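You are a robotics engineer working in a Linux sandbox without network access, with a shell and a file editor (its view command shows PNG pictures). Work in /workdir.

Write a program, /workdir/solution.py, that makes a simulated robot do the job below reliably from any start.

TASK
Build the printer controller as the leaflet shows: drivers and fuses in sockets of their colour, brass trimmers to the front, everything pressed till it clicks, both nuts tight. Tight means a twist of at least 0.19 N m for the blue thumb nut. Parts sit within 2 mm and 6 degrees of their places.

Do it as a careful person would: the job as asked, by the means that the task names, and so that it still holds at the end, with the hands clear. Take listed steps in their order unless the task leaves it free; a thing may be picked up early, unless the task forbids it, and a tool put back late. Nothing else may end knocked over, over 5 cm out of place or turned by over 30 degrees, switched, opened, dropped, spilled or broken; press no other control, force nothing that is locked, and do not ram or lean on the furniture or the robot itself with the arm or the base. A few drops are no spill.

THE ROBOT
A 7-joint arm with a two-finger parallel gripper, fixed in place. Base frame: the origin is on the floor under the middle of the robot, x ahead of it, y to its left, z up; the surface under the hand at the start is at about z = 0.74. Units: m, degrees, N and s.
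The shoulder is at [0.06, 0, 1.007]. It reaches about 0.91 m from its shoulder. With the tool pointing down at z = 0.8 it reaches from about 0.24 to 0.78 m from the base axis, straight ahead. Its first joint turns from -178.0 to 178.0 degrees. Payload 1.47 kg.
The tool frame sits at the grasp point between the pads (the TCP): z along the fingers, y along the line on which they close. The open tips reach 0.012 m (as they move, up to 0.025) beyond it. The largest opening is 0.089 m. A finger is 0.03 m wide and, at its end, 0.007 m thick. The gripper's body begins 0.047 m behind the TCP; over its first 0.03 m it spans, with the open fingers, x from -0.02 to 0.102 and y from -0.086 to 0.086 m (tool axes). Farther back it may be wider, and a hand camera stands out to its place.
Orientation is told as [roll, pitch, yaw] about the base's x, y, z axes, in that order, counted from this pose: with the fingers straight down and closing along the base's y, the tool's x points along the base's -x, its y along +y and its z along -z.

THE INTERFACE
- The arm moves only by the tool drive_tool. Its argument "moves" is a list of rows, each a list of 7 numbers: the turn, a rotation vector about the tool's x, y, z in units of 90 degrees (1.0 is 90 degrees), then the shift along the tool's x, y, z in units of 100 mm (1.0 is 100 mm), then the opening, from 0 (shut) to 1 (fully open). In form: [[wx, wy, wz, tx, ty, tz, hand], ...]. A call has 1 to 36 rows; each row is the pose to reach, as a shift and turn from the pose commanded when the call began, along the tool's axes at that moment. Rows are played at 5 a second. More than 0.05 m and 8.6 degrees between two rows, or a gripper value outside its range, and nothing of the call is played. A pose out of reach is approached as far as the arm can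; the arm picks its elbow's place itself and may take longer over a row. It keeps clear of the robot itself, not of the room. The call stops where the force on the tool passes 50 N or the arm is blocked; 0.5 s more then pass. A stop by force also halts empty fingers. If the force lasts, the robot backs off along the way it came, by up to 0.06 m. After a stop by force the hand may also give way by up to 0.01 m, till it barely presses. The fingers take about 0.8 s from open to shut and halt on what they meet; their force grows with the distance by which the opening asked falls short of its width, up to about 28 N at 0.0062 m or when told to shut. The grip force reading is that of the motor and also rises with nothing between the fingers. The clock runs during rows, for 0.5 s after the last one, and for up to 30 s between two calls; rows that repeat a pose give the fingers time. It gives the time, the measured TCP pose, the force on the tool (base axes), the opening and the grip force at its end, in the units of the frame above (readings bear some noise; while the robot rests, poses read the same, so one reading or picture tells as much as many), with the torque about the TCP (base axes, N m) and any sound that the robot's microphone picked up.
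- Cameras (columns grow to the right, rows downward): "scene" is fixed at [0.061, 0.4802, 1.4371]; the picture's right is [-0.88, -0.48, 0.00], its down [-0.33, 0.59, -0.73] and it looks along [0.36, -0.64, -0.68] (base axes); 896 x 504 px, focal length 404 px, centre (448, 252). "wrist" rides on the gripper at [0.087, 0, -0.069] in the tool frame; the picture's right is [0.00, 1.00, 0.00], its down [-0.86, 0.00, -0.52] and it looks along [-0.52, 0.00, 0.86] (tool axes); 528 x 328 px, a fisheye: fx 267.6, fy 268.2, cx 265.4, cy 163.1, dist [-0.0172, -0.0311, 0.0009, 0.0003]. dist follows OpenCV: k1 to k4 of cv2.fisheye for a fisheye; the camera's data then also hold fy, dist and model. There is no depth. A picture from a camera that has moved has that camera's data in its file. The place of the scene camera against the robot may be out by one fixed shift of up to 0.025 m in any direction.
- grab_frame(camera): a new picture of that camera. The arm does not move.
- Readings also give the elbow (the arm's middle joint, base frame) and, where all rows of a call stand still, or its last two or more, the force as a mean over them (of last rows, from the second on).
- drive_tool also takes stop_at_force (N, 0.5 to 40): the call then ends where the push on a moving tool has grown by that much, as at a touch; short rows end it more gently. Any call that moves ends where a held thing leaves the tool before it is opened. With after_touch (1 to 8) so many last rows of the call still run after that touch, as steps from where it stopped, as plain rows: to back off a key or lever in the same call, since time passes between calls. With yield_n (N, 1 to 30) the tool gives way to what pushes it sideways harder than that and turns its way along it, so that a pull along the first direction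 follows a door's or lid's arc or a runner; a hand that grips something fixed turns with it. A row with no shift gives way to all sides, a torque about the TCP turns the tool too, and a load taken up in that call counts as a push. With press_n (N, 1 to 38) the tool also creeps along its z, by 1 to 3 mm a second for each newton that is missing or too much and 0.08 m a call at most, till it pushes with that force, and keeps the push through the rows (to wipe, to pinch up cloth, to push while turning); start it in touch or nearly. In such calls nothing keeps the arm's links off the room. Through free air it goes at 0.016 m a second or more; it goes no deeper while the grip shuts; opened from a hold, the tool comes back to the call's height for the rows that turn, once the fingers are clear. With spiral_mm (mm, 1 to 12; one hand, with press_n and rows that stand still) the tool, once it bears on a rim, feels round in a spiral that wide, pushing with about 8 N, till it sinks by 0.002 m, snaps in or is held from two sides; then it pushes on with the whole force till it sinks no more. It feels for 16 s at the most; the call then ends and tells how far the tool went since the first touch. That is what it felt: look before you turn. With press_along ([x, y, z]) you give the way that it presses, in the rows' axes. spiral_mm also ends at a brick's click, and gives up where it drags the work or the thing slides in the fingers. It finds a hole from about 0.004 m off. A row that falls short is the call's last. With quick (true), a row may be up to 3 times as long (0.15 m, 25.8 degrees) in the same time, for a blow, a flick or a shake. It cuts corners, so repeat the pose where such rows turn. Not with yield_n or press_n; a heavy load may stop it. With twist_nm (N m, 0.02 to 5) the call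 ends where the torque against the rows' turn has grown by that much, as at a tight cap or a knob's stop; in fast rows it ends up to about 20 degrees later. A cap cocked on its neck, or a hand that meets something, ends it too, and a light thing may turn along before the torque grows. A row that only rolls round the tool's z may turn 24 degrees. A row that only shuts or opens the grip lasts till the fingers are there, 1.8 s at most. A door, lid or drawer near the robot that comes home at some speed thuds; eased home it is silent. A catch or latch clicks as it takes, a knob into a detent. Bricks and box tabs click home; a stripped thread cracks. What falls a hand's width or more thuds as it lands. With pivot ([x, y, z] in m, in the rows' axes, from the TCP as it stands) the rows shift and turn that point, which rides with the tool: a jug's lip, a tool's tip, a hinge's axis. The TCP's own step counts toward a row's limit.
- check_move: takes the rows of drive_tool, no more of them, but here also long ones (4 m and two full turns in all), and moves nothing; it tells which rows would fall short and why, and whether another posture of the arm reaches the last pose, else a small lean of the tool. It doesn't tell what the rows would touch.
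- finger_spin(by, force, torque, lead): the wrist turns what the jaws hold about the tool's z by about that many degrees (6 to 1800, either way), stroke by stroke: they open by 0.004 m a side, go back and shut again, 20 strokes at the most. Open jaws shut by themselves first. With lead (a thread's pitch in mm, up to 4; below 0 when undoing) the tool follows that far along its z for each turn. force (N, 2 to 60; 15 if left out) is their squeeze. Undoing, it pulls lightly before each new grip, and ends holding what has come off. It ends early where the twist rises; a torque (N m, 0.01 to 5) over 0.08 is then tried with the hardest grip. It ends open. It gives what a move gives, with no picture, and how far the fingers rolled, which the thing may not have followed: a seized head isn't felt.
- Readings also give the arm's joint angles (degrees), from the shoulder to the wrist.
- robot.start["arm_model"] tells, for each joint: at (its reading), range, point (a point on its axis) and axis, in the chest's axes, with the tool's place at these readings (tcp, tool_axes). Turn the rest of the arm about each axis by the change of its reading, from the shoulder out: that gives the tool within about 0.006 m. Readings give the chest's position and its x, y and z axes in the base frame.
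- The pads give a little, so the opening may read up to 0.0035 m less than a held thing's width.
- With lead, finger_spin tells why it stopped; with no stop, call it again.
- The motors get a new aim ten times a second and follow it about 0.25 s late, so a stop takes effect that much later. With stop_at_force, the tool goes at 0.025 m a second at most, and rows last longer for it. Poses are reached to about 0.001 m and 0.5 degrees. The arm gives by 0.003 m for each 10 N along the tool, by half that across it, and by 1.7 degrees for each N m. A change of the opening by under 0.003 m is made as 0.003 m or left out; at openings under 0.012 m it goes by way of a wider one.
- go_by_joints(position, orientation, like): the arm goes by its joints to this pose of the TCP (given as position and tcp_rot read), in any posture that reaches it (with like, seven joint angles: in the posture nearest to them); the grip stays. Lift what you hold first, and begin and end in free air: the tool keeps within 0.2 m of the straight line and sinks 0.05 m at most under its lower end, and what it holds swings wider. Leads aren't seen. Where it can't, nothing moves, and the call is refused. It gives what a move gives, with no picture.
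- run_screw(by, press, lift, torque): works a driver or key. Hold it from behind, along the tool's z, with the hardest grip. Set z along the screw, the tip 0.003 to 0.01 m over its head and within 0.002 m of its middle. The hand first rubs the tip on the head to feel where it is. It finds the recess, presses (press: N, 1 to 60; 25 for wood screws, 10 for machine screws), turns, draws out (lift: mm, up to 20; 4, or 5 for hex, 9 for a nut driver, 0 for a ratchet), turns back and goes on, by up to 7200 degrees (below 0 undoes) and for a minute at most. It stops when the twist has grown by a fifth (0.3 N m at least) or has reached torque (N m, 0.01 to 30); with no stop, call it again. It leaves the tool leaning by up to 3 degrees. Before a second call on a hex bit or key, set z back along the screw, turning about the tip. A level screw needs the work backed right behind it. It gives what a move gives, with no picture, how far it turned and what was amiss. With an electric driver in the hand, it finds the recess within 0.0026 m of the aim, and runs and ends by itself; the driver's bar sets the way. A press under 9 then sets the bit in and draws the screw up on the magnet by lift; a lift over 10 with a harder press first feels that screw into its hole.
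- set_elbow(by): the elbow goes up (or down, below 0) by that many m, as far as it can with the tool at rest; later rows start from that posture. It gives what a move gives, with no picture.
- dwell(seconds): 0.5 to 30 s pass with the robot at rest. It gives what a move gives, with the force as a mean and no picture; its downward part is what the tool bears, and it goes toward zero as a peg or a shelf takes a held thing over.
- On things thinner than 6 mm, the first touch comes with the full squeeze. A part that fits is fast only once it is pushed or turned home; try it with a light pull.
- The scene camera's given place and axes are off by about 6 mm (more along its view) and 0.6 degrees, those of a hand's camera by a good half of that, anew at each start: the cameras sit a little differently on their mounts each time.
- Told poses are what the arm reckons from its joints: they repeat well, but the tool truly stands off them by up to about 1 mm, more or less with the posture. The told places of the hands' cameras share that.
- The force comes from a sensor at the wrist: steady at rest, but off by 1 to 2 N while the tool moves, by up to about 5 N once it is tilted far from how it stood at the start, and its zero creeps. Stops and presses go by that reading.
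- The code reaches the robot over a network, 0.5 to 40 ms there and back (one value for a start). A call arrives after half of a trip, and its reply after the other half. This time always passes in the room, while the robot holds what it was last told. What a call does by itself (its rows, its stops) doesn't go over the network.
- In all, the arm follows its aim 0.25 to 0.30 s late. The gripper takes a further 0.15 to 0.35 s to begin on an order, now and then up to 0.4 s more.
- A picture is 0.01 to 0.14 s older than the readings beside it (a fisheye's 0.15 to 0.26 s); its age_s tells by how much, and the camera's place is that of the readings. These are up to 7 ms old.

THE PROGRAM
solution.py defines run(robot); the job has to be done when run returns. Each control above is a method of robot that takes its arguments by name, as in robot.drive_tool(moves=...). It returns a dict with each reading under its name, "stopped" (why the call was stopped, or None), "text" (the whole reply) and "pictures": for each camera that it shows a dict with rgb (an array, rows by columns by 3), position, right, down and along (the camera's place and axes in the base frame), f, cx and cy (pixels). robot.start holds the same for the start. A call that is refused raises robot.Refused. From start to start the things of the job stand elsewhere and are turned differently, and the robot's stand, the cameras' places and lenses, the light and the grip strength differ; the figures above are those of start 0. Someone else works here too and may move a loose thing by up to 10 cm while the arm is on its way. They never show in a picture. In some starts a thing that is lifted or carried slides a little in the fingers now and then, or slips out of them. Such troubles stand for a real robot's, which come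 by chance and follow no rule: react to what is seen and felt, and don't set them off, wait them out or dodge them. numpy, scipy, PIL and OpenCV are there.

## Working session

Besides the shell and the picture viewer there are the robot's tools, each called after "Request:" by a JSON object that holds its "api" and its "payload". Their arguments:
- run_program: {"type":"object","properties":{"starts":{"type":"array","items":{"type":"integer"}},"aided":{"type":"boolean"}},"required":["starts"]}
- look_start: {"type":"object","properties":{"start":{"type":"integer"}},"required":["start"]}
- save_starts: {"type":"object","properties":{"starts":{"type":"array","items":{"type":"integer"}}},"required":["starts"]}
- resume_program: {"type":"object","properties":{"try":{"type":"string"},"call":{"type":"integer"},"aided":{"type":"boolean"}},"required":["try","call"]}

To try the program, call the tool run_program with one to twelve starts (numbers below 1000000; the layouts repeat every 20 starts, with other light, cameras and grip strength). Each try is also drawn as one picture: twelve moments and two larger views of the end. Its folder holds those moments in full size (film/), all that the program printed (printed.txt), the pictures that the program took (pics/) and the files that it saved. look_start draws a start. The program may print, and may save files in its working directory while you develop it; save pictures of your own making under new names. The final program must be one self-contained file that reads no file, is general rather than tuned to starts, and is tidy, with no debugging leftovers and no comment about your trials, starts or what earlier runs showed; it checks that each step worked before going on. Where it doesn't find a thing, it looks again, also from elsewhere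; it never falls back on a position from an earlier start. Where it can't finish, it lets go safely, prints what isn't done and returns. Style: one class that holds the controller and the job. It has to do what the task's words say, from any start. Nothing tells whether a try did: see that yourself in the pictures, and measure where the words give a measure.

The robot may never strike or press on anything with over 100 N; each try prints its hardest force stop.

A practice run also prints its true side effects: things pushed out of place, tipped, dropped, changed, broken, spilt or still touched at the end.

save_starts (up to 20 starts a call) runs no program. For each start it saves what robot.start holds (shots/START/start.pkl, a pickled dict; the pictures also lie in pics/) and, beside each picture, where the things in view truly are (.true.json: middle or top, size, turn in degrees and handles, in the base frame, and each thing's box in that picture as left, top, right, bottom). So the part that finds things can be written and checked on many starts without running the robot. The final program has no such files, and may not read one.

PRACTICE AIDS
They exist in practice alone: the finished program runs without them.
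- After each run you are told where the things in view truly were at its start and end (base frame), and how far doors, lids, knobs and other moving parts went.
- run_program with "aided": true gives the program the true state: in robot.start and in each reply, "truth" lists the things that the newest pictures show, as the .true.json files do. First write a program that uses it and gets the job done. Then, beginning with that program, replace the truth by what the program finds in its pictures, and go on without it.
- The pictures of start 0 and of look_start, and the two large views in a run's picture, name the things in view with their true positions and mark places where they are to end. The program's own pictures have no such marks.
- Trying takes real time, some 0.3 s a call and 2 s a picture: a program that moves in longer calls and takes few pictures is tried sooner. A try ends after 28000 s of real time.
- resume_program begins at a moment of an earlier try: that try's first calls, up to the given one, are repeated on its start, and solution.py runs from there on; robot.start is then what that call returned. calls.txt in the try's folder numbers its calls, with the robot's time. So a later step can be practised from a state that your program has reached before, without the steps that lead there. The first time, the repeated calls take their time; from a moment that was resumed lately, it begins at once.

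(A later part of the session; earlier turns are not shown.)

```bash
cd /workdir; cat src/a_geom.py src/c_parts.py
```

```text
import contextlib
import functools
import itertools
import re
from types import SimpleNamespace as Record

import cv2
import numpy as np
from scipy.ndimage import gaussian_filter, maximum_filter1d
from scipy.optimize import least_squares
from scipy.spatial.transform import Rotation

MM = 1e-3
X, Y, Z = np.eye(3)


# ---------------------------------------------------------------- poses (4 x 4, metres)

def pose(at=(0, 0, 0), rot=np.eye(3)):
    T = np.eye(4)
    T[:3, :3], T[:3, 3] = rot, at
    return T


def shift(*by):
    return pose(np.ravel(by))


def turn(axis, degrees):
    return pose(rot=Rotation.from_rotvec(np.multiply(axis, degrees), degrees=True).as_matrix())


DOWN = turn(X, 180)


def inv(T):
    return pose(-T[:3, :3].T @ T[:3, 3], T[:3, :3].T)


def apply(T, points):
    return np.asarray(points) @ T[:3, :3].T + T[:3, 3]


def nudge(T, twist):
    """T shifted along the outer axes and turned about its own origin."""
    return pose(T[:3, 3] + twist[:3], Rotation.from_rotvec(twist[3:]).as_matrix() @ T[:3, :3])


def twist_between(A, B):
    """The twist that nudges A into B."""
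    return np.r_[B[:3, 3] - A[:3, 3], Rotation.from_matrix(B[:3, :3] @ A[:3, :3].T).as_rotvec()]


def apart(A, B):
    """Distance (m) and angle (degrees) between two poses."""
    twist = twist_between(A, B)
    return np.linalg.norm(twist[:3]), np.degrees(np.linalg.norm(twist[3:]))


def heading(vector):
    return np.degrees(np.arctan2(vector[1], vector[0]))


def level(T, z):
    """T set level at a height."""
    return shift(*T[:2, 3], z) @ turn(Z, heading(T[:3, 0]))


def wrap(degrees):
    return (degrees + 180) % 360 - 180


def unit(vector):
    return vector / np.linalg.norm(vector, axis=-1, keepdims=True)


# ---------------------------------------------------------------- views (a fisheye, or with no lens a pinhole)

def project(view, points):
    """Pixels of points in the base frame."""
    p = apply(inv(view.camera), points)
    r = np.hypot(p[..., 0], p[..., 1]) + 1e-12
    angle = np.minimum(np.arctan2(r, p[..., 2]), 1.5)
    bent = np.tan(angle) if view.lens is None else angle * np.polyval(view.lens, angle ** 2)
    return view.centre + view.focal * p[..., :2] * (bent / r)[..., None]


def rays(view, pixels):
    """Unit directions in the base frame through pixels."""
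    p = (np.asarray(pixels, float) - view.centre) / view.focal
    bent = np.hypot(p[..., 0], p[..., 1]) + 1e-12
    angle = np.arctan(bent)
    for _ in range(0 if view.lens is None else 6):
        angle = np.minimum(bent / np.polyval(view.lens, angle ** 2), 1.5)
    local = np.concatenate([p * (np.sin(angle) / bent)[..., None], np.cos(angle)[..., None]], -1)
    return local @ view.camera[:3, :3].T


def on_level(view, pixels, z):
    """Where the rays through pixels meet the level z."""
    ray, eye = rays(view, pixels), view.camera[:3, 3]
    return eye + ray * ((z - eye[2]) / np.minimum(ray[..., 2], -0.05))[..., None]


def sample(view, image, points, outside=0):
    """What an image of this view shows at a grid of points."""
    uv = project(view, points).astype(np.float32)
    return cv2.remap(image, uv[..., 0], uv[..., 1], cv2.INTER_LINEAR, borderValue=(outside,) * 3)


def pixel_grid(size):
    return np.dstack(np.meshgrid(np.arange(size[0]), np.arange(size[1])))


def plan_view(view, middle, half, step):
    """The view as a camera in its place, looking straight down, would show a square round middle."""
    eye, n = view.camera[:3, 3], int(2 * half / step)
    plan = Record(camera=shift(eye) @ DOWN, focal=(eye[2] - middle[2]) / step, lens=None, size=(n, n), step=step,
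                  centre=(n - 1) / 2 + (eye - middle)[:2] * (1, -1) / step)
    points = on_level(plan, pixel_grid(plan.size), middle[2])
    coarser = step * view.focal[0] / np.linalg.norm(eye - middle)
    plan.rgb = sample(view, blur(view.rgb, 0.4 * coarser), points)
    plan.hidden = sample(view, view.hidden.astype(np.float32), points, outside=1) > 0
    plan.softness = np.hypot(view.softness / coarser, 0.4)
    return plan


# ---------------------------------------------------------------- the kit (mm; x right, y back, z up from the foot)

SIDES = (-1, 1)
DRIVER_COLOURS = ("red", "green", "purple", "white", "blue")
DRIVER_X = (-68.2, -34.1, 0, 34.1, 68.2)
BACK_ROW, FRONT_ROW = 14.5, -17.8
FUSE_X = {"red": -37.5, "yellow": 37.5}
HEADER_X = (-74.5, 74.5)
STUD_X = (-108.6, 108.6)
SLOT_Y = 22
STAND, HOLDER_PLATE = 12 * MM, 4 * MM
NUT_PITCH, NUT_TWIST = 1.4, 0.25


def base_solids():
    solids = [block("slate", 205.2, 57.2, (0, 4.1))]
    for s in SIDES:
        solids += [block("slate", (s * 102.6, s * 114.8), 57.2, (0, 43)),
                   block("slate", (s * 114.8, s * 136.6), 24, (0, 4)),
                   rod("steel", (s * 127.4, 0), 8.7, (4, 5.8)),
                   rod("steel", (s * 108.6, 0), 4.8, (43, 58)),
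                   rod("slate", (s * 92, 18), 4.5, (10, 16))]
    return solids + [rod("slate", (x, s * 18), 9.5, (4.1, 10)) for x in (-92, 0, 92) for s in SIDES]


def socket_solids(paint, x, y, crosswise=False):
    def bar(paint, offset, width, length, z):
        if crosswise:
            return block(paint, about(x, length), about(y + offset, width), z)
        return block(paint, about(x + offset, width), about(y, length), z)

    return ([bar(paint, 0, 7.6, 22.85, (1.6, 7.3))] + [bar(paint, s * 6.35, 5.1, 22.85, (1.6, 9.9)) for s in SIDES]
            + [bar("dark " + paint, s * 6.35, 2.4, 20.5, mark(9.9)) for s in SIDES])


def board_solids():
    solids = [block("navy", 200, 58, (0, 1.6))] + [rod("black", (s * 91.6, 18), 4.4, mark(1.6)) for s in SIDES]
    for paint, x in zip(DRIVER_COLOURS, DRIVER_X):
        solids += socket_solids(paint, x, BACK_ROW)
    for x in (-51.2, -17.1, 17.1, 51.2):
        solids += [block("black", about(x, 5.6), about(19, 5.6), (1.6, 2.9)), rod("steel", (x, 8.1), 5.2, (1.6, 6))]
    for paint, x in FUSE_X.items():
        solids += [block(paint, about(x, 21.3), about(FRONT_ROW, 7.1), (1.6, 8.7)),
                   block("dark " + paint, about(x, 18.4), about(FRONT_ROW, 2.8), mark(8.7))]
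    for x in HEADER_X:
        solids += frame("pine", (x, FRONT_ROW), (22.5, 11.4), 1.3, (1.6, 9.6))
    return solids + socket_solids("black", 0, FRONT_ROW, crosswise=True)


def cover_solids():
    solids = [block("white", 230, 58.2, (0, 3.9)), rod("teal", (0, 0), 31.8, mark(3.9))]
    solids += frame("white", (0, 0), (47.2, 47.2), 2.4, (3.9, 7.5))
    for s in SIDES:
        solids.append(rod("steel", (s * 108.5, 0), 7.2, mark(3.9)))
        solids += [block("black", about(s * (39 + 8 * i), 1.8), 36.2, mark(3.9)) for i in range(6)]
    return solids


def module_solids(paint):
    solids = [block(paint, 15.2, 20.3, (8.6, 10.1))]
    for s in SIDES:
        solids.append(block("black", about(s * 6.35, 2.5), 20.3, (6, 8.6)))
        for y in (np.arange(8) - 3.5) * 2.54:
            solids += [block("brass", about(s * 6.35, 0.7), about(y, 0.7), (0, 6)),
                       block("brass", about(s * 6.35, 1.2), about(y, 1.2), mark(10.1))]
    return solids


def driver_solids(paint):
    return module_solids(paint) + [block("black", 9, about(2, 9), (10.1, 11.1)),
                                   rod("brass", (0, -7.8), 4.3, (10.1, 11.7))]


def radio_solids():
    return module_solids("black") + [block("steel", 9.8, 13.7, (10.1, 12.8))]


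def sink_solids():
    return ([block("metal", 13, 13, (0, 2.4)), block("dark metal", 13, 13, mark(2.4))]
            + [block("metal", about(i * 2.975, 1.1), 13, (2.42, 11.6)) for i in range(-2, 3)])


def fuse_solids(paint):
    return ([block(paint, 18.8, 5, (7, 19))] + [block("steel", about(s * 4.6, 5.2), 0.8, (0, 7)) for s in SIDES]
            + [block("dark " + paint, about(s * 1.3, 1.8), 3, mark(19)) for s in SIDES])


def terminal_solids():
    solids = [block("green", 21, 11, (8, 21)), block("green", 18, 7, (0, 8))]
    for x in (np.arange(4) - 1.5) * 5.05:
        solids += [rod("steel", (15, x), 3.1, span, axis=1) for span in ((-5.52, -5.5), mark(5.5))]
        solids.append(block("black", about(x, 3), 3.8, mark(21)))
    return solids


def fan_solids():
    corners = [(18, -20), (20, -18), (20, 18), (18, 20), (-18, 20), (-20, 18), (-20, -18), (-18, -20)]
    solids = [prism("black", corners, 0, 10)]
    for hub, face, top in (("blue", 10, 10.03), ("black", -0.02, -0.05)):
        solids += [rod("dark black", (0, 0), 36, mark(face)), rod(hub, (0, 0), 16.4, mark(top))]
        solids += [rod("slate", (x * 15.6, y * 15.6), 4.4, mark(face)) for x in SIDES for y in SIDES]
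    return solids


def nut_solids():
    return [rod("blue", (0, 0), 24.5, (0, 12)), rod("brass", (0, 0), 9.4, mark(12)),
            rod("black", (0, 0), 6.3, mark(12.03))]


def holder_solids():
    solids = [block("ivory", 31.2, 71.8, (0, 4))]
    for s in SIDES:
        solids += [block("ivory", 22, about(s * SLOT_Y, 7.5), (4, 12)),
                   block("dark ivory", 17, about(s * SLOT_Y, 3), mark(12))]
    return solids


class Part(Record):
    __eq__, __hash__ = object.__eq__, object.__hash__


def kind(name, solids, period, tips, entry, rests=(Z,), falls=(-Z, X, Y), shank=12.5, stand=0):
    """A kind of part. It looks the same after a turn by period. rests are the axes that may point up as it lies
    ready, falls those that may after a mishap. The fingertips reach down to the height tips on it, or to shank
    when it is taken lying. It meets its place at entry over its seat. Upright, it waits at the height stand."""
    model = build(solids)
    low, high = model.points.min(0), model.points.max(0)

    def lying(ups):
        return [(shift(0, 0, stand * MM), period) if up is Z else (resting(model, up), period if up[2] == -1 else 360)
                for up in ups]

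    return Part(name=name, model=model, paint=solids[0].paint, size=high - low, middle=(low + high) / 2,
                radius=np.linalg.norm(high - low) / 2, period=period, rests=lying(rests), falls=lying(falls),
                tips=tips * MM, entry=entry * MM, shank=shank * MM, stand=stand * MM, large=high[0] - low[0] > 0.1)


BASE = build(base_solids())
HOLDER = kind("fuse holder", holder_solids(), 180, 0, 0)
BOARD = kind("board", board_solids(), 360, 2.2, 5, stand=12)
COVER = kind("cover", cover_solids(), 180, -4, 15, stand=12)
DRIVERS = [kind(paint + " driver", driver_solids(paint), 360, 5.6, 6, falls=(-Z, X, -X, Y, -Y)) for paint in DRIVER_COLOURS]
SINK = kind("heat sink", sink_solids(), 180, 3, 2)
FUSES = [kind(paint + " fuse", fuse_solids(paint), 180, 10, 5, (Z, Y), (Y + 0.4 * Z, Y - 0.4 * Z, -Z, X), stand=5)
         for paint in FUSE_X]
RADIO = kind("radio module", radio_solids(), 180, 5.6, 6)
TERMINAL = kind("terminal block", terminal_solids(), 180, 11, 7, (Z, Y), (-Z, X), shank=16.3)
FAN = kind("fan", fan_solids(), 90, 5, 4)
NUT = kind("thumb nut", nut_solids(), 30, 3, 7)
SMALL_PARTS = [*DRIVERS, SINK, *FUSES, RADIO, TERMINAL, FAN, NUT]


def leaflet():
    """The steps in their order: a part and its seat on the base."""
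    def on_board(x, y, z):
        return shift(x * MM, y * MM, (11 + z) * MM)

    return [(BOARD, on_board(0, 0, 0)),
            *((driver, on_board(x, BACK_ROW, 4.2)) for driver, x in zip(DRIVERS, DRIVER_X)),
            *((SINK, on_board(x, BACK_ROW + 2, 15.4)) for x in DRIVER_X),
            *((fuse, on_board(x, FRONT_ROW, 4.2)) for fuse, x in zip(FUSES, FUSE_X.values())),
            (RADIO, on_board(0, FRONT_ROW, 4.2) @ turn(Z, 90)),
            *((TERMINAL, on_board(x, FRONT_ROW, 2.6)) for x in HEADER_X),
            (COVER, shift(0, 0, 43.8 * MM)),
            (FAN, shift(0, 0, 48 * MM)),
            *((NUT, shift(x * MM, 0, 48 * MM)) for x in STUD_X)]
```

```bash
cd /workdir; cat src/b_fit.py src/d_arm.py
```

```text
# ---------------------------------------------------------------- solid models

def prism(paint, outline, low, high, axis=2):
    """A solid over an anticlockwise outline, from low to high along an axis (all in mm)."""
    outline = np.asarray(outline, float)
    ring = [np.roll(np.c_[outline, np.full(len(outline), h)], axis + 1, axis=1) * MM for h in (low, high)]
    faces = [ring[1], ring[0][::-1]]
    if high - low > 0.1:
        faces += [np.array([ring[0][i - 1], ring[0][i], ring[1][i], ring[1][i - 1]]) for i in range(len(outline))]
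    return Record(paint=paint, faces=faces, low=ring[0].min(0), high=ring[1].max(0))


def block(paint, x, y, z):
    """A box; a side is (from, to), or one length about zero."""
    x, y, z = (sorted(side) if np.ndim(side) else (-side / 2, side / 2) for side in (x, y, z))
    return prism(paint, [(x[0], y[0]), (x[1], y[0]), (x[1], y[1]), (x[0], y[1])], *z)


def rod(paint, at, across, span, axis=2):
    angles = np.linspace(0, 2 * np.pi, 16, endpoint=False)
    return prism(paint, np.add(at, across / 2 * np.c_[np.cos(angles), np.sin(angles)]), *span, axis)


def about(middle, length):
    return middle - length / 2, middle + length / 2


def mark(height):
    """The span of a flat mark on a face at this height."""
    return height, height + 0.02


def frame(paint, at, size, wall, z):
    """Four walls round a rectangular opening; size is taken over the walls."""
    (x, y), (w, d) = at, size
    return ([block(paint, about(x, w), about(y + s * (d - wall) / 2, wall), z) for s in (-1, 1)]
            + [block(paint, about(x + s * (w - wall) / 2, wall), about(y, d - 2 * wall), z) for s in (-1, 1)])


def build(solids):
    """A model to draw: faces of one paint that look the same way share a shade."""
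    shades, faces, points = {}, [], []
    for index, solid in enumerate(solids):
        for corners in solid.faces:
            after = np.roll(corners, -1, 0)
            normal = unit(np.cross(corners, after).sum(0))
            main = int(np.argmax(np.abs(normal) + [1e-6, 0, 0]))
            shade = shades.setdefault((solid.paint, "-+"[int(normal[main] > 0)] + "xyz"[main]), len(shades) + 1)
            first = len(points)
            for a, b in zip(corners, after):
                points += list(np.linspace(a, b, 1 + int(np.linalg.norm(b - a) / (8 * MM)), endpoint=False))
            faces.append((index, shade, slice(first, len(points)), normal, normal @ corners[0]))
    solid, shade, span, normal, offset = zip(*faces)
    return Record(points=np.array(points), solid=np.array(solid), shade=np.array((0,) + shade), span=span,
                  normal=np.array(normal), offset=np.array(offset), shades=shades,
                  low=np.array([s.low for s in solids]), high=np.array([s.high for s in solids]))


def resting(model, up):
    """The pose in which a model rests on the origin's level with one of its axes up."""
    T = DOWN if up[2] == -1 else pose(rot=Rotation.align_vectors([Z], [up])[0].as_matrix())
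    points = apply(T, model.points)
    return shift(*-(points.min(0) + points.max(0))[:2] / 2, -points[:, 2].min()) @ T


def back_to_front(model, eye):
    """The faces turned to the eye (in the model's frame), in the order in which to paint them."""
    low, high = model.low[:, None], model.high[:, None]
    below = high <= model.low + 1e-7
    above = low >= model.high - 1e-7
    cannot_hide = ((below & (eye >= high)) | (above & (eye <= low))).any(-1)
    hides = ~cannot_hide & cannot_hide.T
    waiting = hides.sum(1) - 0.1 * np.linalg.norm((model.low + model.high) / 2 - eye, axis=1)
    rank = np.zeros(len(waiting))
    for step in range(len(waiting)):
        solid = np.argmin(waiting)
        rank[solid], waiting[solid] = step, np.inf
        waiting -= hides[:, solid]
    facing = np.flatnonzero(model.normal @ eye > model.offset)
    return facing[np.argsort(rank[model.solid[facing]], kind="stable")]


def draw(view, model, T, window=None, fine=1):
    """Face numbers (0 is none) in a window (left, top, right, bottom) of the view."""
    left, top, right, bottom = window or (0, 0, *view.size)
    uv = project(view, apply(T, model.points))
    uv = np.round((((uv - (left, top) + 0.5) * fine) - 0.5) * 16).astype(np.int32)
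    image = np.zeros(((bottom - top) * fine, (right - left) * fine), np.uint16)
    for face in back_to_front(model, apply(inv(T), view.camera[:3, 3])):
        cv2.fillPoly(image, [uv[model.span[face]]], int(face) + 1, shift=4)
    return image


def window_round(view, points, margin):
    uv = project(view, points)
    low = np.clip(np.floor(uv.min(0) - margin), 0, view.size)
    high = np.clip(np.ceil(uv.max(0) + margin), 0, view.size)
    return tuple(int(v) for v in (*low, *high))


def grow(mask, by):
    disc = cv2.getStructuringElement(cv2.MORPH_ELLIPSE, (2 * by + 1,) * 2)
    return cv2.dilate(mask.astype(np.uint8), disc) > 0


def blur(image, sigma):
    return cv2.GaussianBlur(image, (0, 0), sigma, borderType=cv2.BORDER_REPLICATE).reshape(image.shape)


# ---------------------------------------------------------------- fitting a model to a picture

def coverage(view, model, faces, fine):
    """The share of each pixel that each shade covers, as blurred as the camera shows it."""
    h, w = faces.shape[0] // fine, faces.shape[1] // fine
    shade = model.shade[faces]
    present = np.flatnonzero(np.bincount(shade.ravel()))
    column = np.zeros(present[-1] + 1, int)
    column[present] = np.arange(len(present))
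    cell = (np.arange(h * fine) // fine)[:, None] * w + np.arange(w * fine) // fine
    count = np.bincount((cell * len(present) + column[shade]).ravel(), minlength=w * h * len(present))
    return present, blur(count.reshape(h, w, -1).astype(np.float32) / fine ** 2, view.softness)


def pixel_flow(view, model, T, faces, window, used):
    """How each used pixel of the drawn model moves with a twist of its pose."""
    left, top, right, bottom = window
    ray = rays(view, np.dstack(np.meshgrid(np.arange(left, right), np.arange(top, bottom))))
    eye = view.camera[:3, 3]
    normals = np.r_[[Z], model.normal @ T[:3, :3].T]
    gaps = np.r_[0, model.offset + normals[1:] @ (T[:3, 3] - eye)]
    depth = np.where(faces > 0, gaps[faces] / np.minimum((ray * normals[faces]).sum(-1), -1e-3), 9)
    depth = np.clip(depth, 0.02, 9).astype(np.float32)
    close, wide = (cv2.erode(depth, np.ones((size, size), np.uint8)) for size in (3, 25))
    point = eye + ray[used] * np.minimum(np.where(close < 9, close, wide), 1)[used, None]
    pixel = project(view, point)
    flow = np.stack([project(view, point + 1e-5 * axis) - pixel for axis in (X, Y, Z)], -1) / 1e-5
    return np.concatenate([flow, np.cross((point - T[:3, 3])[:, None], flow)], -1)


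def compare(view, model, T, scale=1.0, tile=36):
    """Draws the model at T and compares its edges with the picture's. Light and glare are unknown, so
    each shade gets the colour that suits the picture best, tile by tile.

    Gives the normal equations of a step of the pose, the shades' colours, and how much of the edges
    round the model is explained; None if too little of the model is in sight."""
    reach = int(2 + 2 * scale)
    window = left, top, right, bottom = window_round(view, apply(T, model.points), 2 * reach + 2)
    w, h = right - left, bottom - top
    if min(w, h) < 12:
        return None
    fine = 4 if w * h < 20000 else 3
    faces = draw(view, model, T, window, fine)
    coarse = faces[fine // 2::fine, fine // 2::fine]
    free = ~view.hidden[top:bottom, left:right]
    used = grow(coarse > 0, reach) & free
    if (used & (coarse > 0)).sum() < 30:
        return None
    present, cover = coverage(view, model, faces, fine)
    picture = view.rgb[top:bottom, left:right]
    weight = free.astype(np.float32)[..., None]
    near, far = (blur(weight, s * scale) + 1e-6 for s in (0.6, 2.2))

    def edges(image):
        image = blur(image * weight, 0.6 * scale)
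        return image / near - blur(image, 2.12 * scale) / far

    basis, seen, cover = edges(cover), edges(picture)[used], cover[used]
    row, col = np.nonzero(used)
    slope = np.stack([basis[row, np.minimum(col + 1, w - 1)] - basis[row, np.maximum(col - 1, 0)],
                      basis[np.minimum(row + 1, h - 1), col] - basis[np.maximum(row - 1, 0), col]], -1) / 2
    basis, area = basis[used], cover.sum(0)
    plain = (cover.T @ picture[used]) / (area[:, None] + 1e-3)
    flow = pixel_flow(view, model, T, coarse, window, used)

    size = tile * max(1, scale / 2)
    across, down = (max(1, int(length / size)) for length in (w, h))
    tiles = row * down // h * across + col * across // w
    information, pull, left_over, tint = np.zeros((6, 6)), np.zeros(6), 0.0, np.zeros_like(plain)
    for number in np.unique(tiles):
        here = tiles == number
        shades = np.abs(basis[here]).max(0) > 2e-3
        A, b = basis[here][:, shades], seen[here]
        trust = np.ones((len(b), 1))
        for _ in range(2):
            solver = np.linalg.inv((A * trust).T @ A + 0.01 * np.eye(shades.sum()))
            colours = solver @ ((A * trust).T @ b + 0.01 * plain[shades])
            miss = b - A @ colours
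            error = (miss ** 2).sum(1)
            trust = 1 / (1 + error / (6 * error.mean() + 1e-5))[:, None]
        jacobian = -(colours.T @ slope[here][:, shades]) @ flow[here]
        flat = jacobian.reshape(len(b), -1)
        jacobian = (flat - A @ (solver @ ((A * trust).T @ flat))).reshape(-1, 6)
        noise = 10 * scale ** 2 * (error.mean() + 0.1 * (b ** 2).sum(1).mean() + 2e-5)
        weighted = jacobian * np.repeat(trust, 3, 0) / noise
        information += weighted.T @ jacobian
        pull += weighted.T @ miss.ravel()
        left_over += error.sum()
        tint[shades] += cover[here][:, shades].sum(0)[:, None] * colours
    names = [next((name for name, n in model.shades.items() if n == shade), None) for shade in present]
    energy = float((seen ** 2).sum())
    return Record(pose=T, information=information, pull=pull, gain=energy - left_over, score=1 - left_over / energy,
                  colours=dict(zip(names, tint / (area[:, None] + 1e-3))), areas=dict(zip(names, area)),
                  sight=(used & (coarse > 0)).sum() / (coarse > 0).sum())


def fit(views, model, T, spread, scales=(2, 1, 1), axes=np.eye(3)):
    """The pose near T that suits the pictures best. spread tells how far (mm along, then degrees about
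    the given axes) it may be expected to lie off."""
    both = np.kron(np.eye(2), axes)
    prior = both @ np.diag(np.r_[np.multiply(spread[:3], MM), np.radians(spread[3:])] ** -2.0) @ both.T
    start = T
    for scale in scales:
        for _ in range(4):
            results = [result for view in views if (result := compare(view, model, T, scale))]
            if not results:
                return None
            information = sum(result.information for result in results)
            pull = sum(result.pull for result in results) - prior @ twist_between(start, T)
            step = np.linalg.solve(information + prior, pull)
            before, after = (project(views[0], apply(S, model.points)) for S in (T, nudge(T, step)))
            moved = np.abs(after - before).max()
            T = nudge(T, step * min(1, 3 * scale / (moved + 1e-9)))
            if moved < 0.12 * scale:
                break
    return Record(pose=T, information=information, score=np.mean([result.score for result in results]),
                  gain=sum(result.gain for result in results))


def solve_mount(views, model, T, mount, told):
    """The camera's mount and the pose of a level thing at T's height that make all views of it agree."""
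    arm_error = np.diag(np.r_[[0.3 * MM] * 3, [0.0015] * 3] ** 2)
    doubt = np.r_[[4 * MM] * 3, [0.008] * 3, 1, 1, 0.05 * MM, 0.001, 0.001, 1]
    for scales in ((4, 3, 2), (2, 1), (1,)):
        sightings = []
        for view in views:
            view.camera = view.tool @ mount
            result = fit([view], model, T, np.multiply((2, 2, 2, 0.4, 0.4, 0.4), scales[0]), scales)
            if result:
                weight = np.linalg.inv(np.linalg.inv(result.information + np.eye(6)) + arm_error)
                sightings.append((view.tool, inv(view.camera) @ result.pose, np.linalg.cholesky(weight).T))

        def misses(x):
            return np.concatenate([x / doubt] + [w @ twist_between(nudge(T, x[6:]), tool @ nudge(told, x[:6]) @ seen)
                                                 for tool, seen, w in sightings])

        x = least_squares(misses, np.zeros(12), x_scale=MM, loss="soft_l1").x
        mount, T = nudge(told, x[:6]), level(nudge(T, x[6:]), T[2, 3])
    return mount, T


# ---------------------------------------------------------------- the hand

SHOULDER, SHOULDER_HEIGHT = np.array([0.06, 0, 0]), 1.007
FULL_GAP = 89 * MM
TRAVEL = 0.15


def hand_pose(at, side, tilt=0):
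    """The fingers pointing down at a place, the camera toward the heading side, then swung up by tilt."""
    return shift(at) @ turn(Z, side) @ DOWN @ turn(Y, tilt)


def tip_reach(gap):
    """How far the fingertips stand out beyond the TCP."""
    return np.interp(gap / MM, (0, 13, 22, 40, 58, 67, 89), (24.8, 25.3, 25.3, 24.2, 21.7, 19.5, 12.6)) * MM


def opening_for(gap):
    return float(np.interp(gap / MM, (0, 12.9, 22.1, 36, 70.9, 88.8), (0, 0.15, 0.25, 0.4, 0.8, 1)))


def hand_boxes(gap):
    """Boxes (low and high corner, tool frame) round the fingers, their linkage, the body, camera and wrist."""
    g, tip = gap / 2 / MM, tip_reach(gap) / MM
    finger = [((-15, g, tip - 19), (15, g + 7.5, tip)), ((-15, g, tip - 45), (15, g + 12.5, tip - 17)),
              ((-17, g, tip - 58), (17, g + 20, tip - 42)), ((-19, g, -55), (19, g + 38, tip - 52))]
    boxes = [np.sort(np.array(box) * (1, s, 1), axis=0) for box in finger for s in SIDES]
    return np.array(boxes + [((-26, -62, -77), (26, 62, -44)), ((-52, -55, -150), (52, 55, -77)),
                             ((20, -26, -100), (108, 26, -44)), ((-48, -48, -340), (48, 48, -150))]) * MM


@functools.lru_cache
def hand_points(gap):
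    """Points that fill the hand's boxes, and the volume (cubic mm) that each stands for."""
    points, volumes = [], []
    for low, high in hand_boxes(gap):
        counts = np.clip(np.round((high - low) / (3 * MM)), 2, 8).astype(int)
        points += itertools.product(*map(np.linspace, low, high, counts))
        volumes += [np.prod((high - low) / MM / counts)] * np.prod(counts)
    return np.array(points), np.array(volumes)


@functools.lru_cache
def fingers_closing(width, play):
    """Points of the hand as it closes on something from so many mm wider."""
    return np.concatenate([hand_points(gap)[0] for gap in (width - 2 * MM, width + play * MM)])


def corners_of(low, high):
    return np.array(list(itertools.product(*zip(low, high))))


def bearing(point):
    return heading(point - SHOULDER)


def to_stance(T, roll_near=0):
    """A pose as bearing, reach, height, roll of the wrist and lean: blending these keeps off the wrist's stop."""
    at, across = T[:3, 3], np.cross(-Z, T[:3, 2])
    lean = across / (np.linalg.norm(across) + 1e-12) * np.degrees(np.arctan2(np.linalg.norm(across), -T[2, 2]))
    roll = heading((turn(-lean, 1) @ T)[:3, 0]) - bearing(at)
    lean = apply(turn(Z, -bearing(at)), lean)
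    return np.r_[bearing(at), np.hypot(*(at - SHOULDER)[:2]), at[2], roll_near + wrap(roll - roll_near), lean[:2]]


def from_stance(stance):
    angle, reach, height, roll, *lean = stance
    return shift(SHOULDER) @ turn(Z, angle) @ shift(reach, 0, height) @ turn((*lean, 0), 1) @ hand_pose((0, 0, 0), roll)


def roll_of(T):
    return abs(to_stance(T)[3])


def overstretch(T):
    """How far the wrist would be beyond the arm's comfortable reach."""
    x, y, z = apply(inv(T), SHOULDER + SHOULDER_HEIGHT * Z)
    return max(np.hypot(np.hypot(x, y) - 0.076, z + 0.247) - 0.63, 0)


def way_round(start, end, base):
    """Points by way of which a load is carried past the assembly rather than over it."""
    corners = [[apply(base, (x, y, 0)) for y in (-0.065, 0.065)] for x in (-0.16, 0.16)]
    ways = [[]] + [way for pair in corners for way in (pair, pair[::-1], pair[:1], pair[1:])]

    def cost(way):
        points = apply(inv(base), [start, *way, end])[:, :2]
        over = np.all(np.abs(np.linspace(points[:-1], points[1:], 40)) < (0.13, 0.045), axis=2).mean(0)
        return np.linalg.norm(np.diff(points, axis=0), axis=1) @ (1 + 12 * over)

    return min(ways, key=cost)


def blend_stances(start, end, via):
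    """Stances from one to another that pass over the points via."""
    points = np.array([from_stance(start)[:3, 3], *via, from_stance(end)[:3, 3]])
    run = np.r_[0, np.cumsum(np.linalg.norm(np.diff(points[:, :2], axis=0), axis=1) + 1e-6)]
    count = 2 + int(min(max(run[-1] / 0.04, np.max(np.abs(end - start) / (6, 0.04, 0.04, 20, 20, 20))), 28))
    shares = np.union1d(np.linspace(0, 1, count), run / run[-1])
    stances = start + np.outer(shares, end - start)
    for column, values in enumerate(np.array([to_stance(shift(point) @ DOWN)[:2] for point in points]).T):
        stances[:, column] = np.interp(shares, run / run[-1], values)
    return stances


def subdivide(poses, metres, degrees):
    """The poses after the first, with enough between them that no step is longer than given."""
    steps = []
    for A, B in zip(poses, poses[1:]):
        length, angle = apart(A, B)
        n = int(max(length / metres, angle / degrees)) + 1
        steps += [nudge(A, twist_between(A, B) * k / n) for k in range(1, n + 1)]
    return steps


class Trouble(Exception):
    """A step that did not work out."""


def hidden_by_hand(view, margin):
    """The pixels that show the fingers or the lens's dark corners."""
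    mask = np.uint8(np.linalg.norm(pixel_grid(view.size) - view.centre, axis=2) > view.focal[0] * 0.97)
    for box in hand_boxes(view.gap)[:8]:
        outline = cv2.convexHull(np.round(project(view, apply(view.tool, corners_of(*box)))).astype(np.int32))
        cv2.fillConvexPoly(mask, outline, 1)
    return grow(mask, margin)


# ---------------------------------------------------------------- ways to take hold

SLANT = 60


def upright(T):
    return T[2, 2] > 0.85


def footing(part, T):
    """The level frame under the middle of a part, along its most level edges, and the part's size in it."""
    F = turn(Z, heading(T[:3, np.argmin(np.abs(T[2, :3]))]))
    points = apply(inv(F) @ T, part.model.points)
    low, high = points.min(0), points.max(0)
    return F @ shift(*(low + high)[:2] / 2, low[2]), high - low


def laid_flat(part, T, supports):
    """T made exact, if it is nearly a pose in which the part rests flat at one of these heights; else None."""
    up = T[:3, :3] @ np.round(T[2, :3])
    flat = nudge(T @ shift(part.middle), np.r_[0, 0, 0, np.cross(up, Z)]) @ shift(-part.middle)
    sink = min(footing(part, flat)[0][2, 3] - np.array(supports), key=abs)
    return shift(0, 0, -sink) @ flat if np.abs(T[2, :3]).max() > 0.994 and abs(sink) < 6 * MM else None


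def bite(flank, tip):
    """The share of a flank, given by its corners in the tool's frame, that a pad bears on."""
    x, _, z = np.linspace(*np.linspace(flank[:2], flank[2:], 6).transpose(1, 0, 2), 6).T
    return np.clip(np.minimum(tip - z, 15 * MM - np.abs(x)) / (1.5 * MM), 0, 1).mean()


def grip_frames(part, T, any_way):
    """Frames in the part's middle with y along a way to close on it, and how far (degrees) that is off its edges."""
    up = np.argmax(np.abs(T[2, :3]))
    F = T @ pose(part.middle, np.roll(np.eye(3), -up - 1, axis=1) * np.sign([T[2, up], 1, T[2, up]]))
    if not any_way:
        return [(F @ turn(Z, side), 0) for side in range(0, 360, min(90, part.period))]
    frames = [F] if F[2, 2] > 0.999 else [F, level(F, F[2, 3])]
    return [(S @ turn(Z, side), abs((side + 45) % 90 - 45)) for S in frames for side in range(0, 360, 15)]


def same_grip(a, b):
    """Whether the fingertips come down on the same places."""
    tips = [apply(grip.tool, (0, 0, 25 * MM)) for grip in (a, b)]
    return np.linalg.norm(np.subtract(*tips)) < 5 * MM and abs(a.tool[:3, 1] @ b.tool[:3, 1]) > 0.98 and abs(a.gap - b.gap) < MM


def top_grips(part, T, floor, any_way):
    """Grips from above, raised where floor (the height of what is under points) is in the hand's way.
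    Only the plain ones, centred and straight, leave room to fit the part."""
    for F, skew in grip_frames(part, T, any_way):
        points = apply(inv(F) @ T, part.model.points)
        foot = points[:, 2].min()
        if part is BOARD:
            points = points[points[:, 2] > foot + part.tips]
        left, right = points[:, 1].min(), points[:, 1].max()
        width, tip = right - left, tip_reach(right - left)
        flanks = [np.clip(points[np.abs(points[:, 1] - y) < MM], -15 * MM, 15 * MM) for y in (left, right)]
        stagger = max(flank[:, 0].min() for flank in flanks) - min(flank[:, 0].max() for flank in flanks)
        flanks = [apply(F, corners_of(flank.min(0), flank.max(0))[[0, 1, 4, 5]]) for flank in flanks]
        leans = (0,) if part.large else (0, -12, 12, -24, 24, 36, 48)
        for offset, lean, play in itertools.product((0, -4, 4, -8, 8, -12, 12), leans, (10, 5) * int(width < 70 * MM)):
            tool = F @ hand_pose((offset * MM, (left + right) / 2, foot + part.tips * upright(T)), 0, lean) @ shift(0, 0, -tip)
            hand = apply(tool, fingers_closing(round(width, 3), play))
            raised = max(np.max(floor(hand) - hand[:, 2]) + 0.8 * MM, 0)
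            tool = shift(0, 0, raised) @ tool
            share = min(bite(apply(inv(tool), flank), tip) for flank in flanks)
            cost = max(200 / (share + 0.01) ** 2 - 500, 0) + 10 * skew + 50 * max(stagger, 0) / MM
            yield Record(tool=tool, width=width, gap=width + play * MM, slanted=False, share=share, skew=skew, stagger=stagger, square=not any_way,
                         plain=part.large or not any_way and lean == 0 and raised < 2 * MM and abs(offset) < 5,
                         cost=cost + 8 * abs(offset) + 6 * abs(lean) + 15 * (10 - play))


def slanted_grips(part, T):
    """Grips on a lying part from which a quarter turn of the hand brings its top up, or nearer to that."""
    F, size = footing(part, T)
    for side in range(0, 360, 90):
        ahead = F @ turn(Z, side)
        length, width = size[:2] if side % 180 == 0 else size[1::-1]
        if ahead[:3, 0] @ T[:3, 2] < -0.9 or T[2, 2] < -0.9:
            corner = (length / 2 - min(part.shank, length + 1.5 * MM), 0, 0.6 * MM)
            tool = ahead @ hand_pose(corner, 0, SLANT) @ shift(15 * MM, 0, -tip_reach(width))
            yield Record(tool=tool, width=width, gap=width + 10 * MM, slanted=True, plain=False, square=True,
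                         cost=100 * (length - min(size[:2])) / MM * (T[2, 2] < -0.9))


def shoves(part, T, floor):
    """Ways to push a part along with the shut fingertips, as low as floor lets them pass."""
    points, middle = apply(T, part.model.points), apply(T, part.middle)
    foot, top = points[:, 2].min(), points[:, 2].max()
    for angle, (side, lead, offset), length in itertools.product(
            range(0, 360, 15), ((90, 7, 0), (90, 7, -10), (90, 7, 10), (0, 15, 0)), (0.025, 0.045)):
        ahead, across = turn(Z, angle)[:3, :2].T
        behind = np.max((middle - points) @ ahead) + (lead + 2) * MM
        start = np.r_[middle[:2], foot + tip_reach(0)] - behind * ahead + offset * MM * across
        way = np.outer(np.linspace(0, length, 12), ahead)[:, None]
        hand = apply(hand_pose(start, angle + side), hand_points(0)[0]) + way
        raised = max(np.max(floor(hand) - hand[..., 2]), 0) + MM
        blocked = np.mean(floor(points + way) > np.maximum(points[:, 2], foot + 2 * MM))
        if top - foot - raised > 2.5 * MM:
            for flip in (0, 180):
                yield Record(tool=hand_pose(start + raised * Z, angle + side + flip), by=length * ahead,
                             cost=2e4 * blocked + 500 * raised / (top - foot) + 15 * abs(offset) + 10 * lead)


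def sits_in(part, T, seat):
    """Whether a part at T has entered its seat."""
    points = apply(T, part.model.points)
    return any(np.all(np.abs(points - apply(seat @ turn(Z, yaw), part.model.points)) < np.array([1.6, 1.6, 3]) * MM)
               for yaw in range(0, 360, part.period))
```

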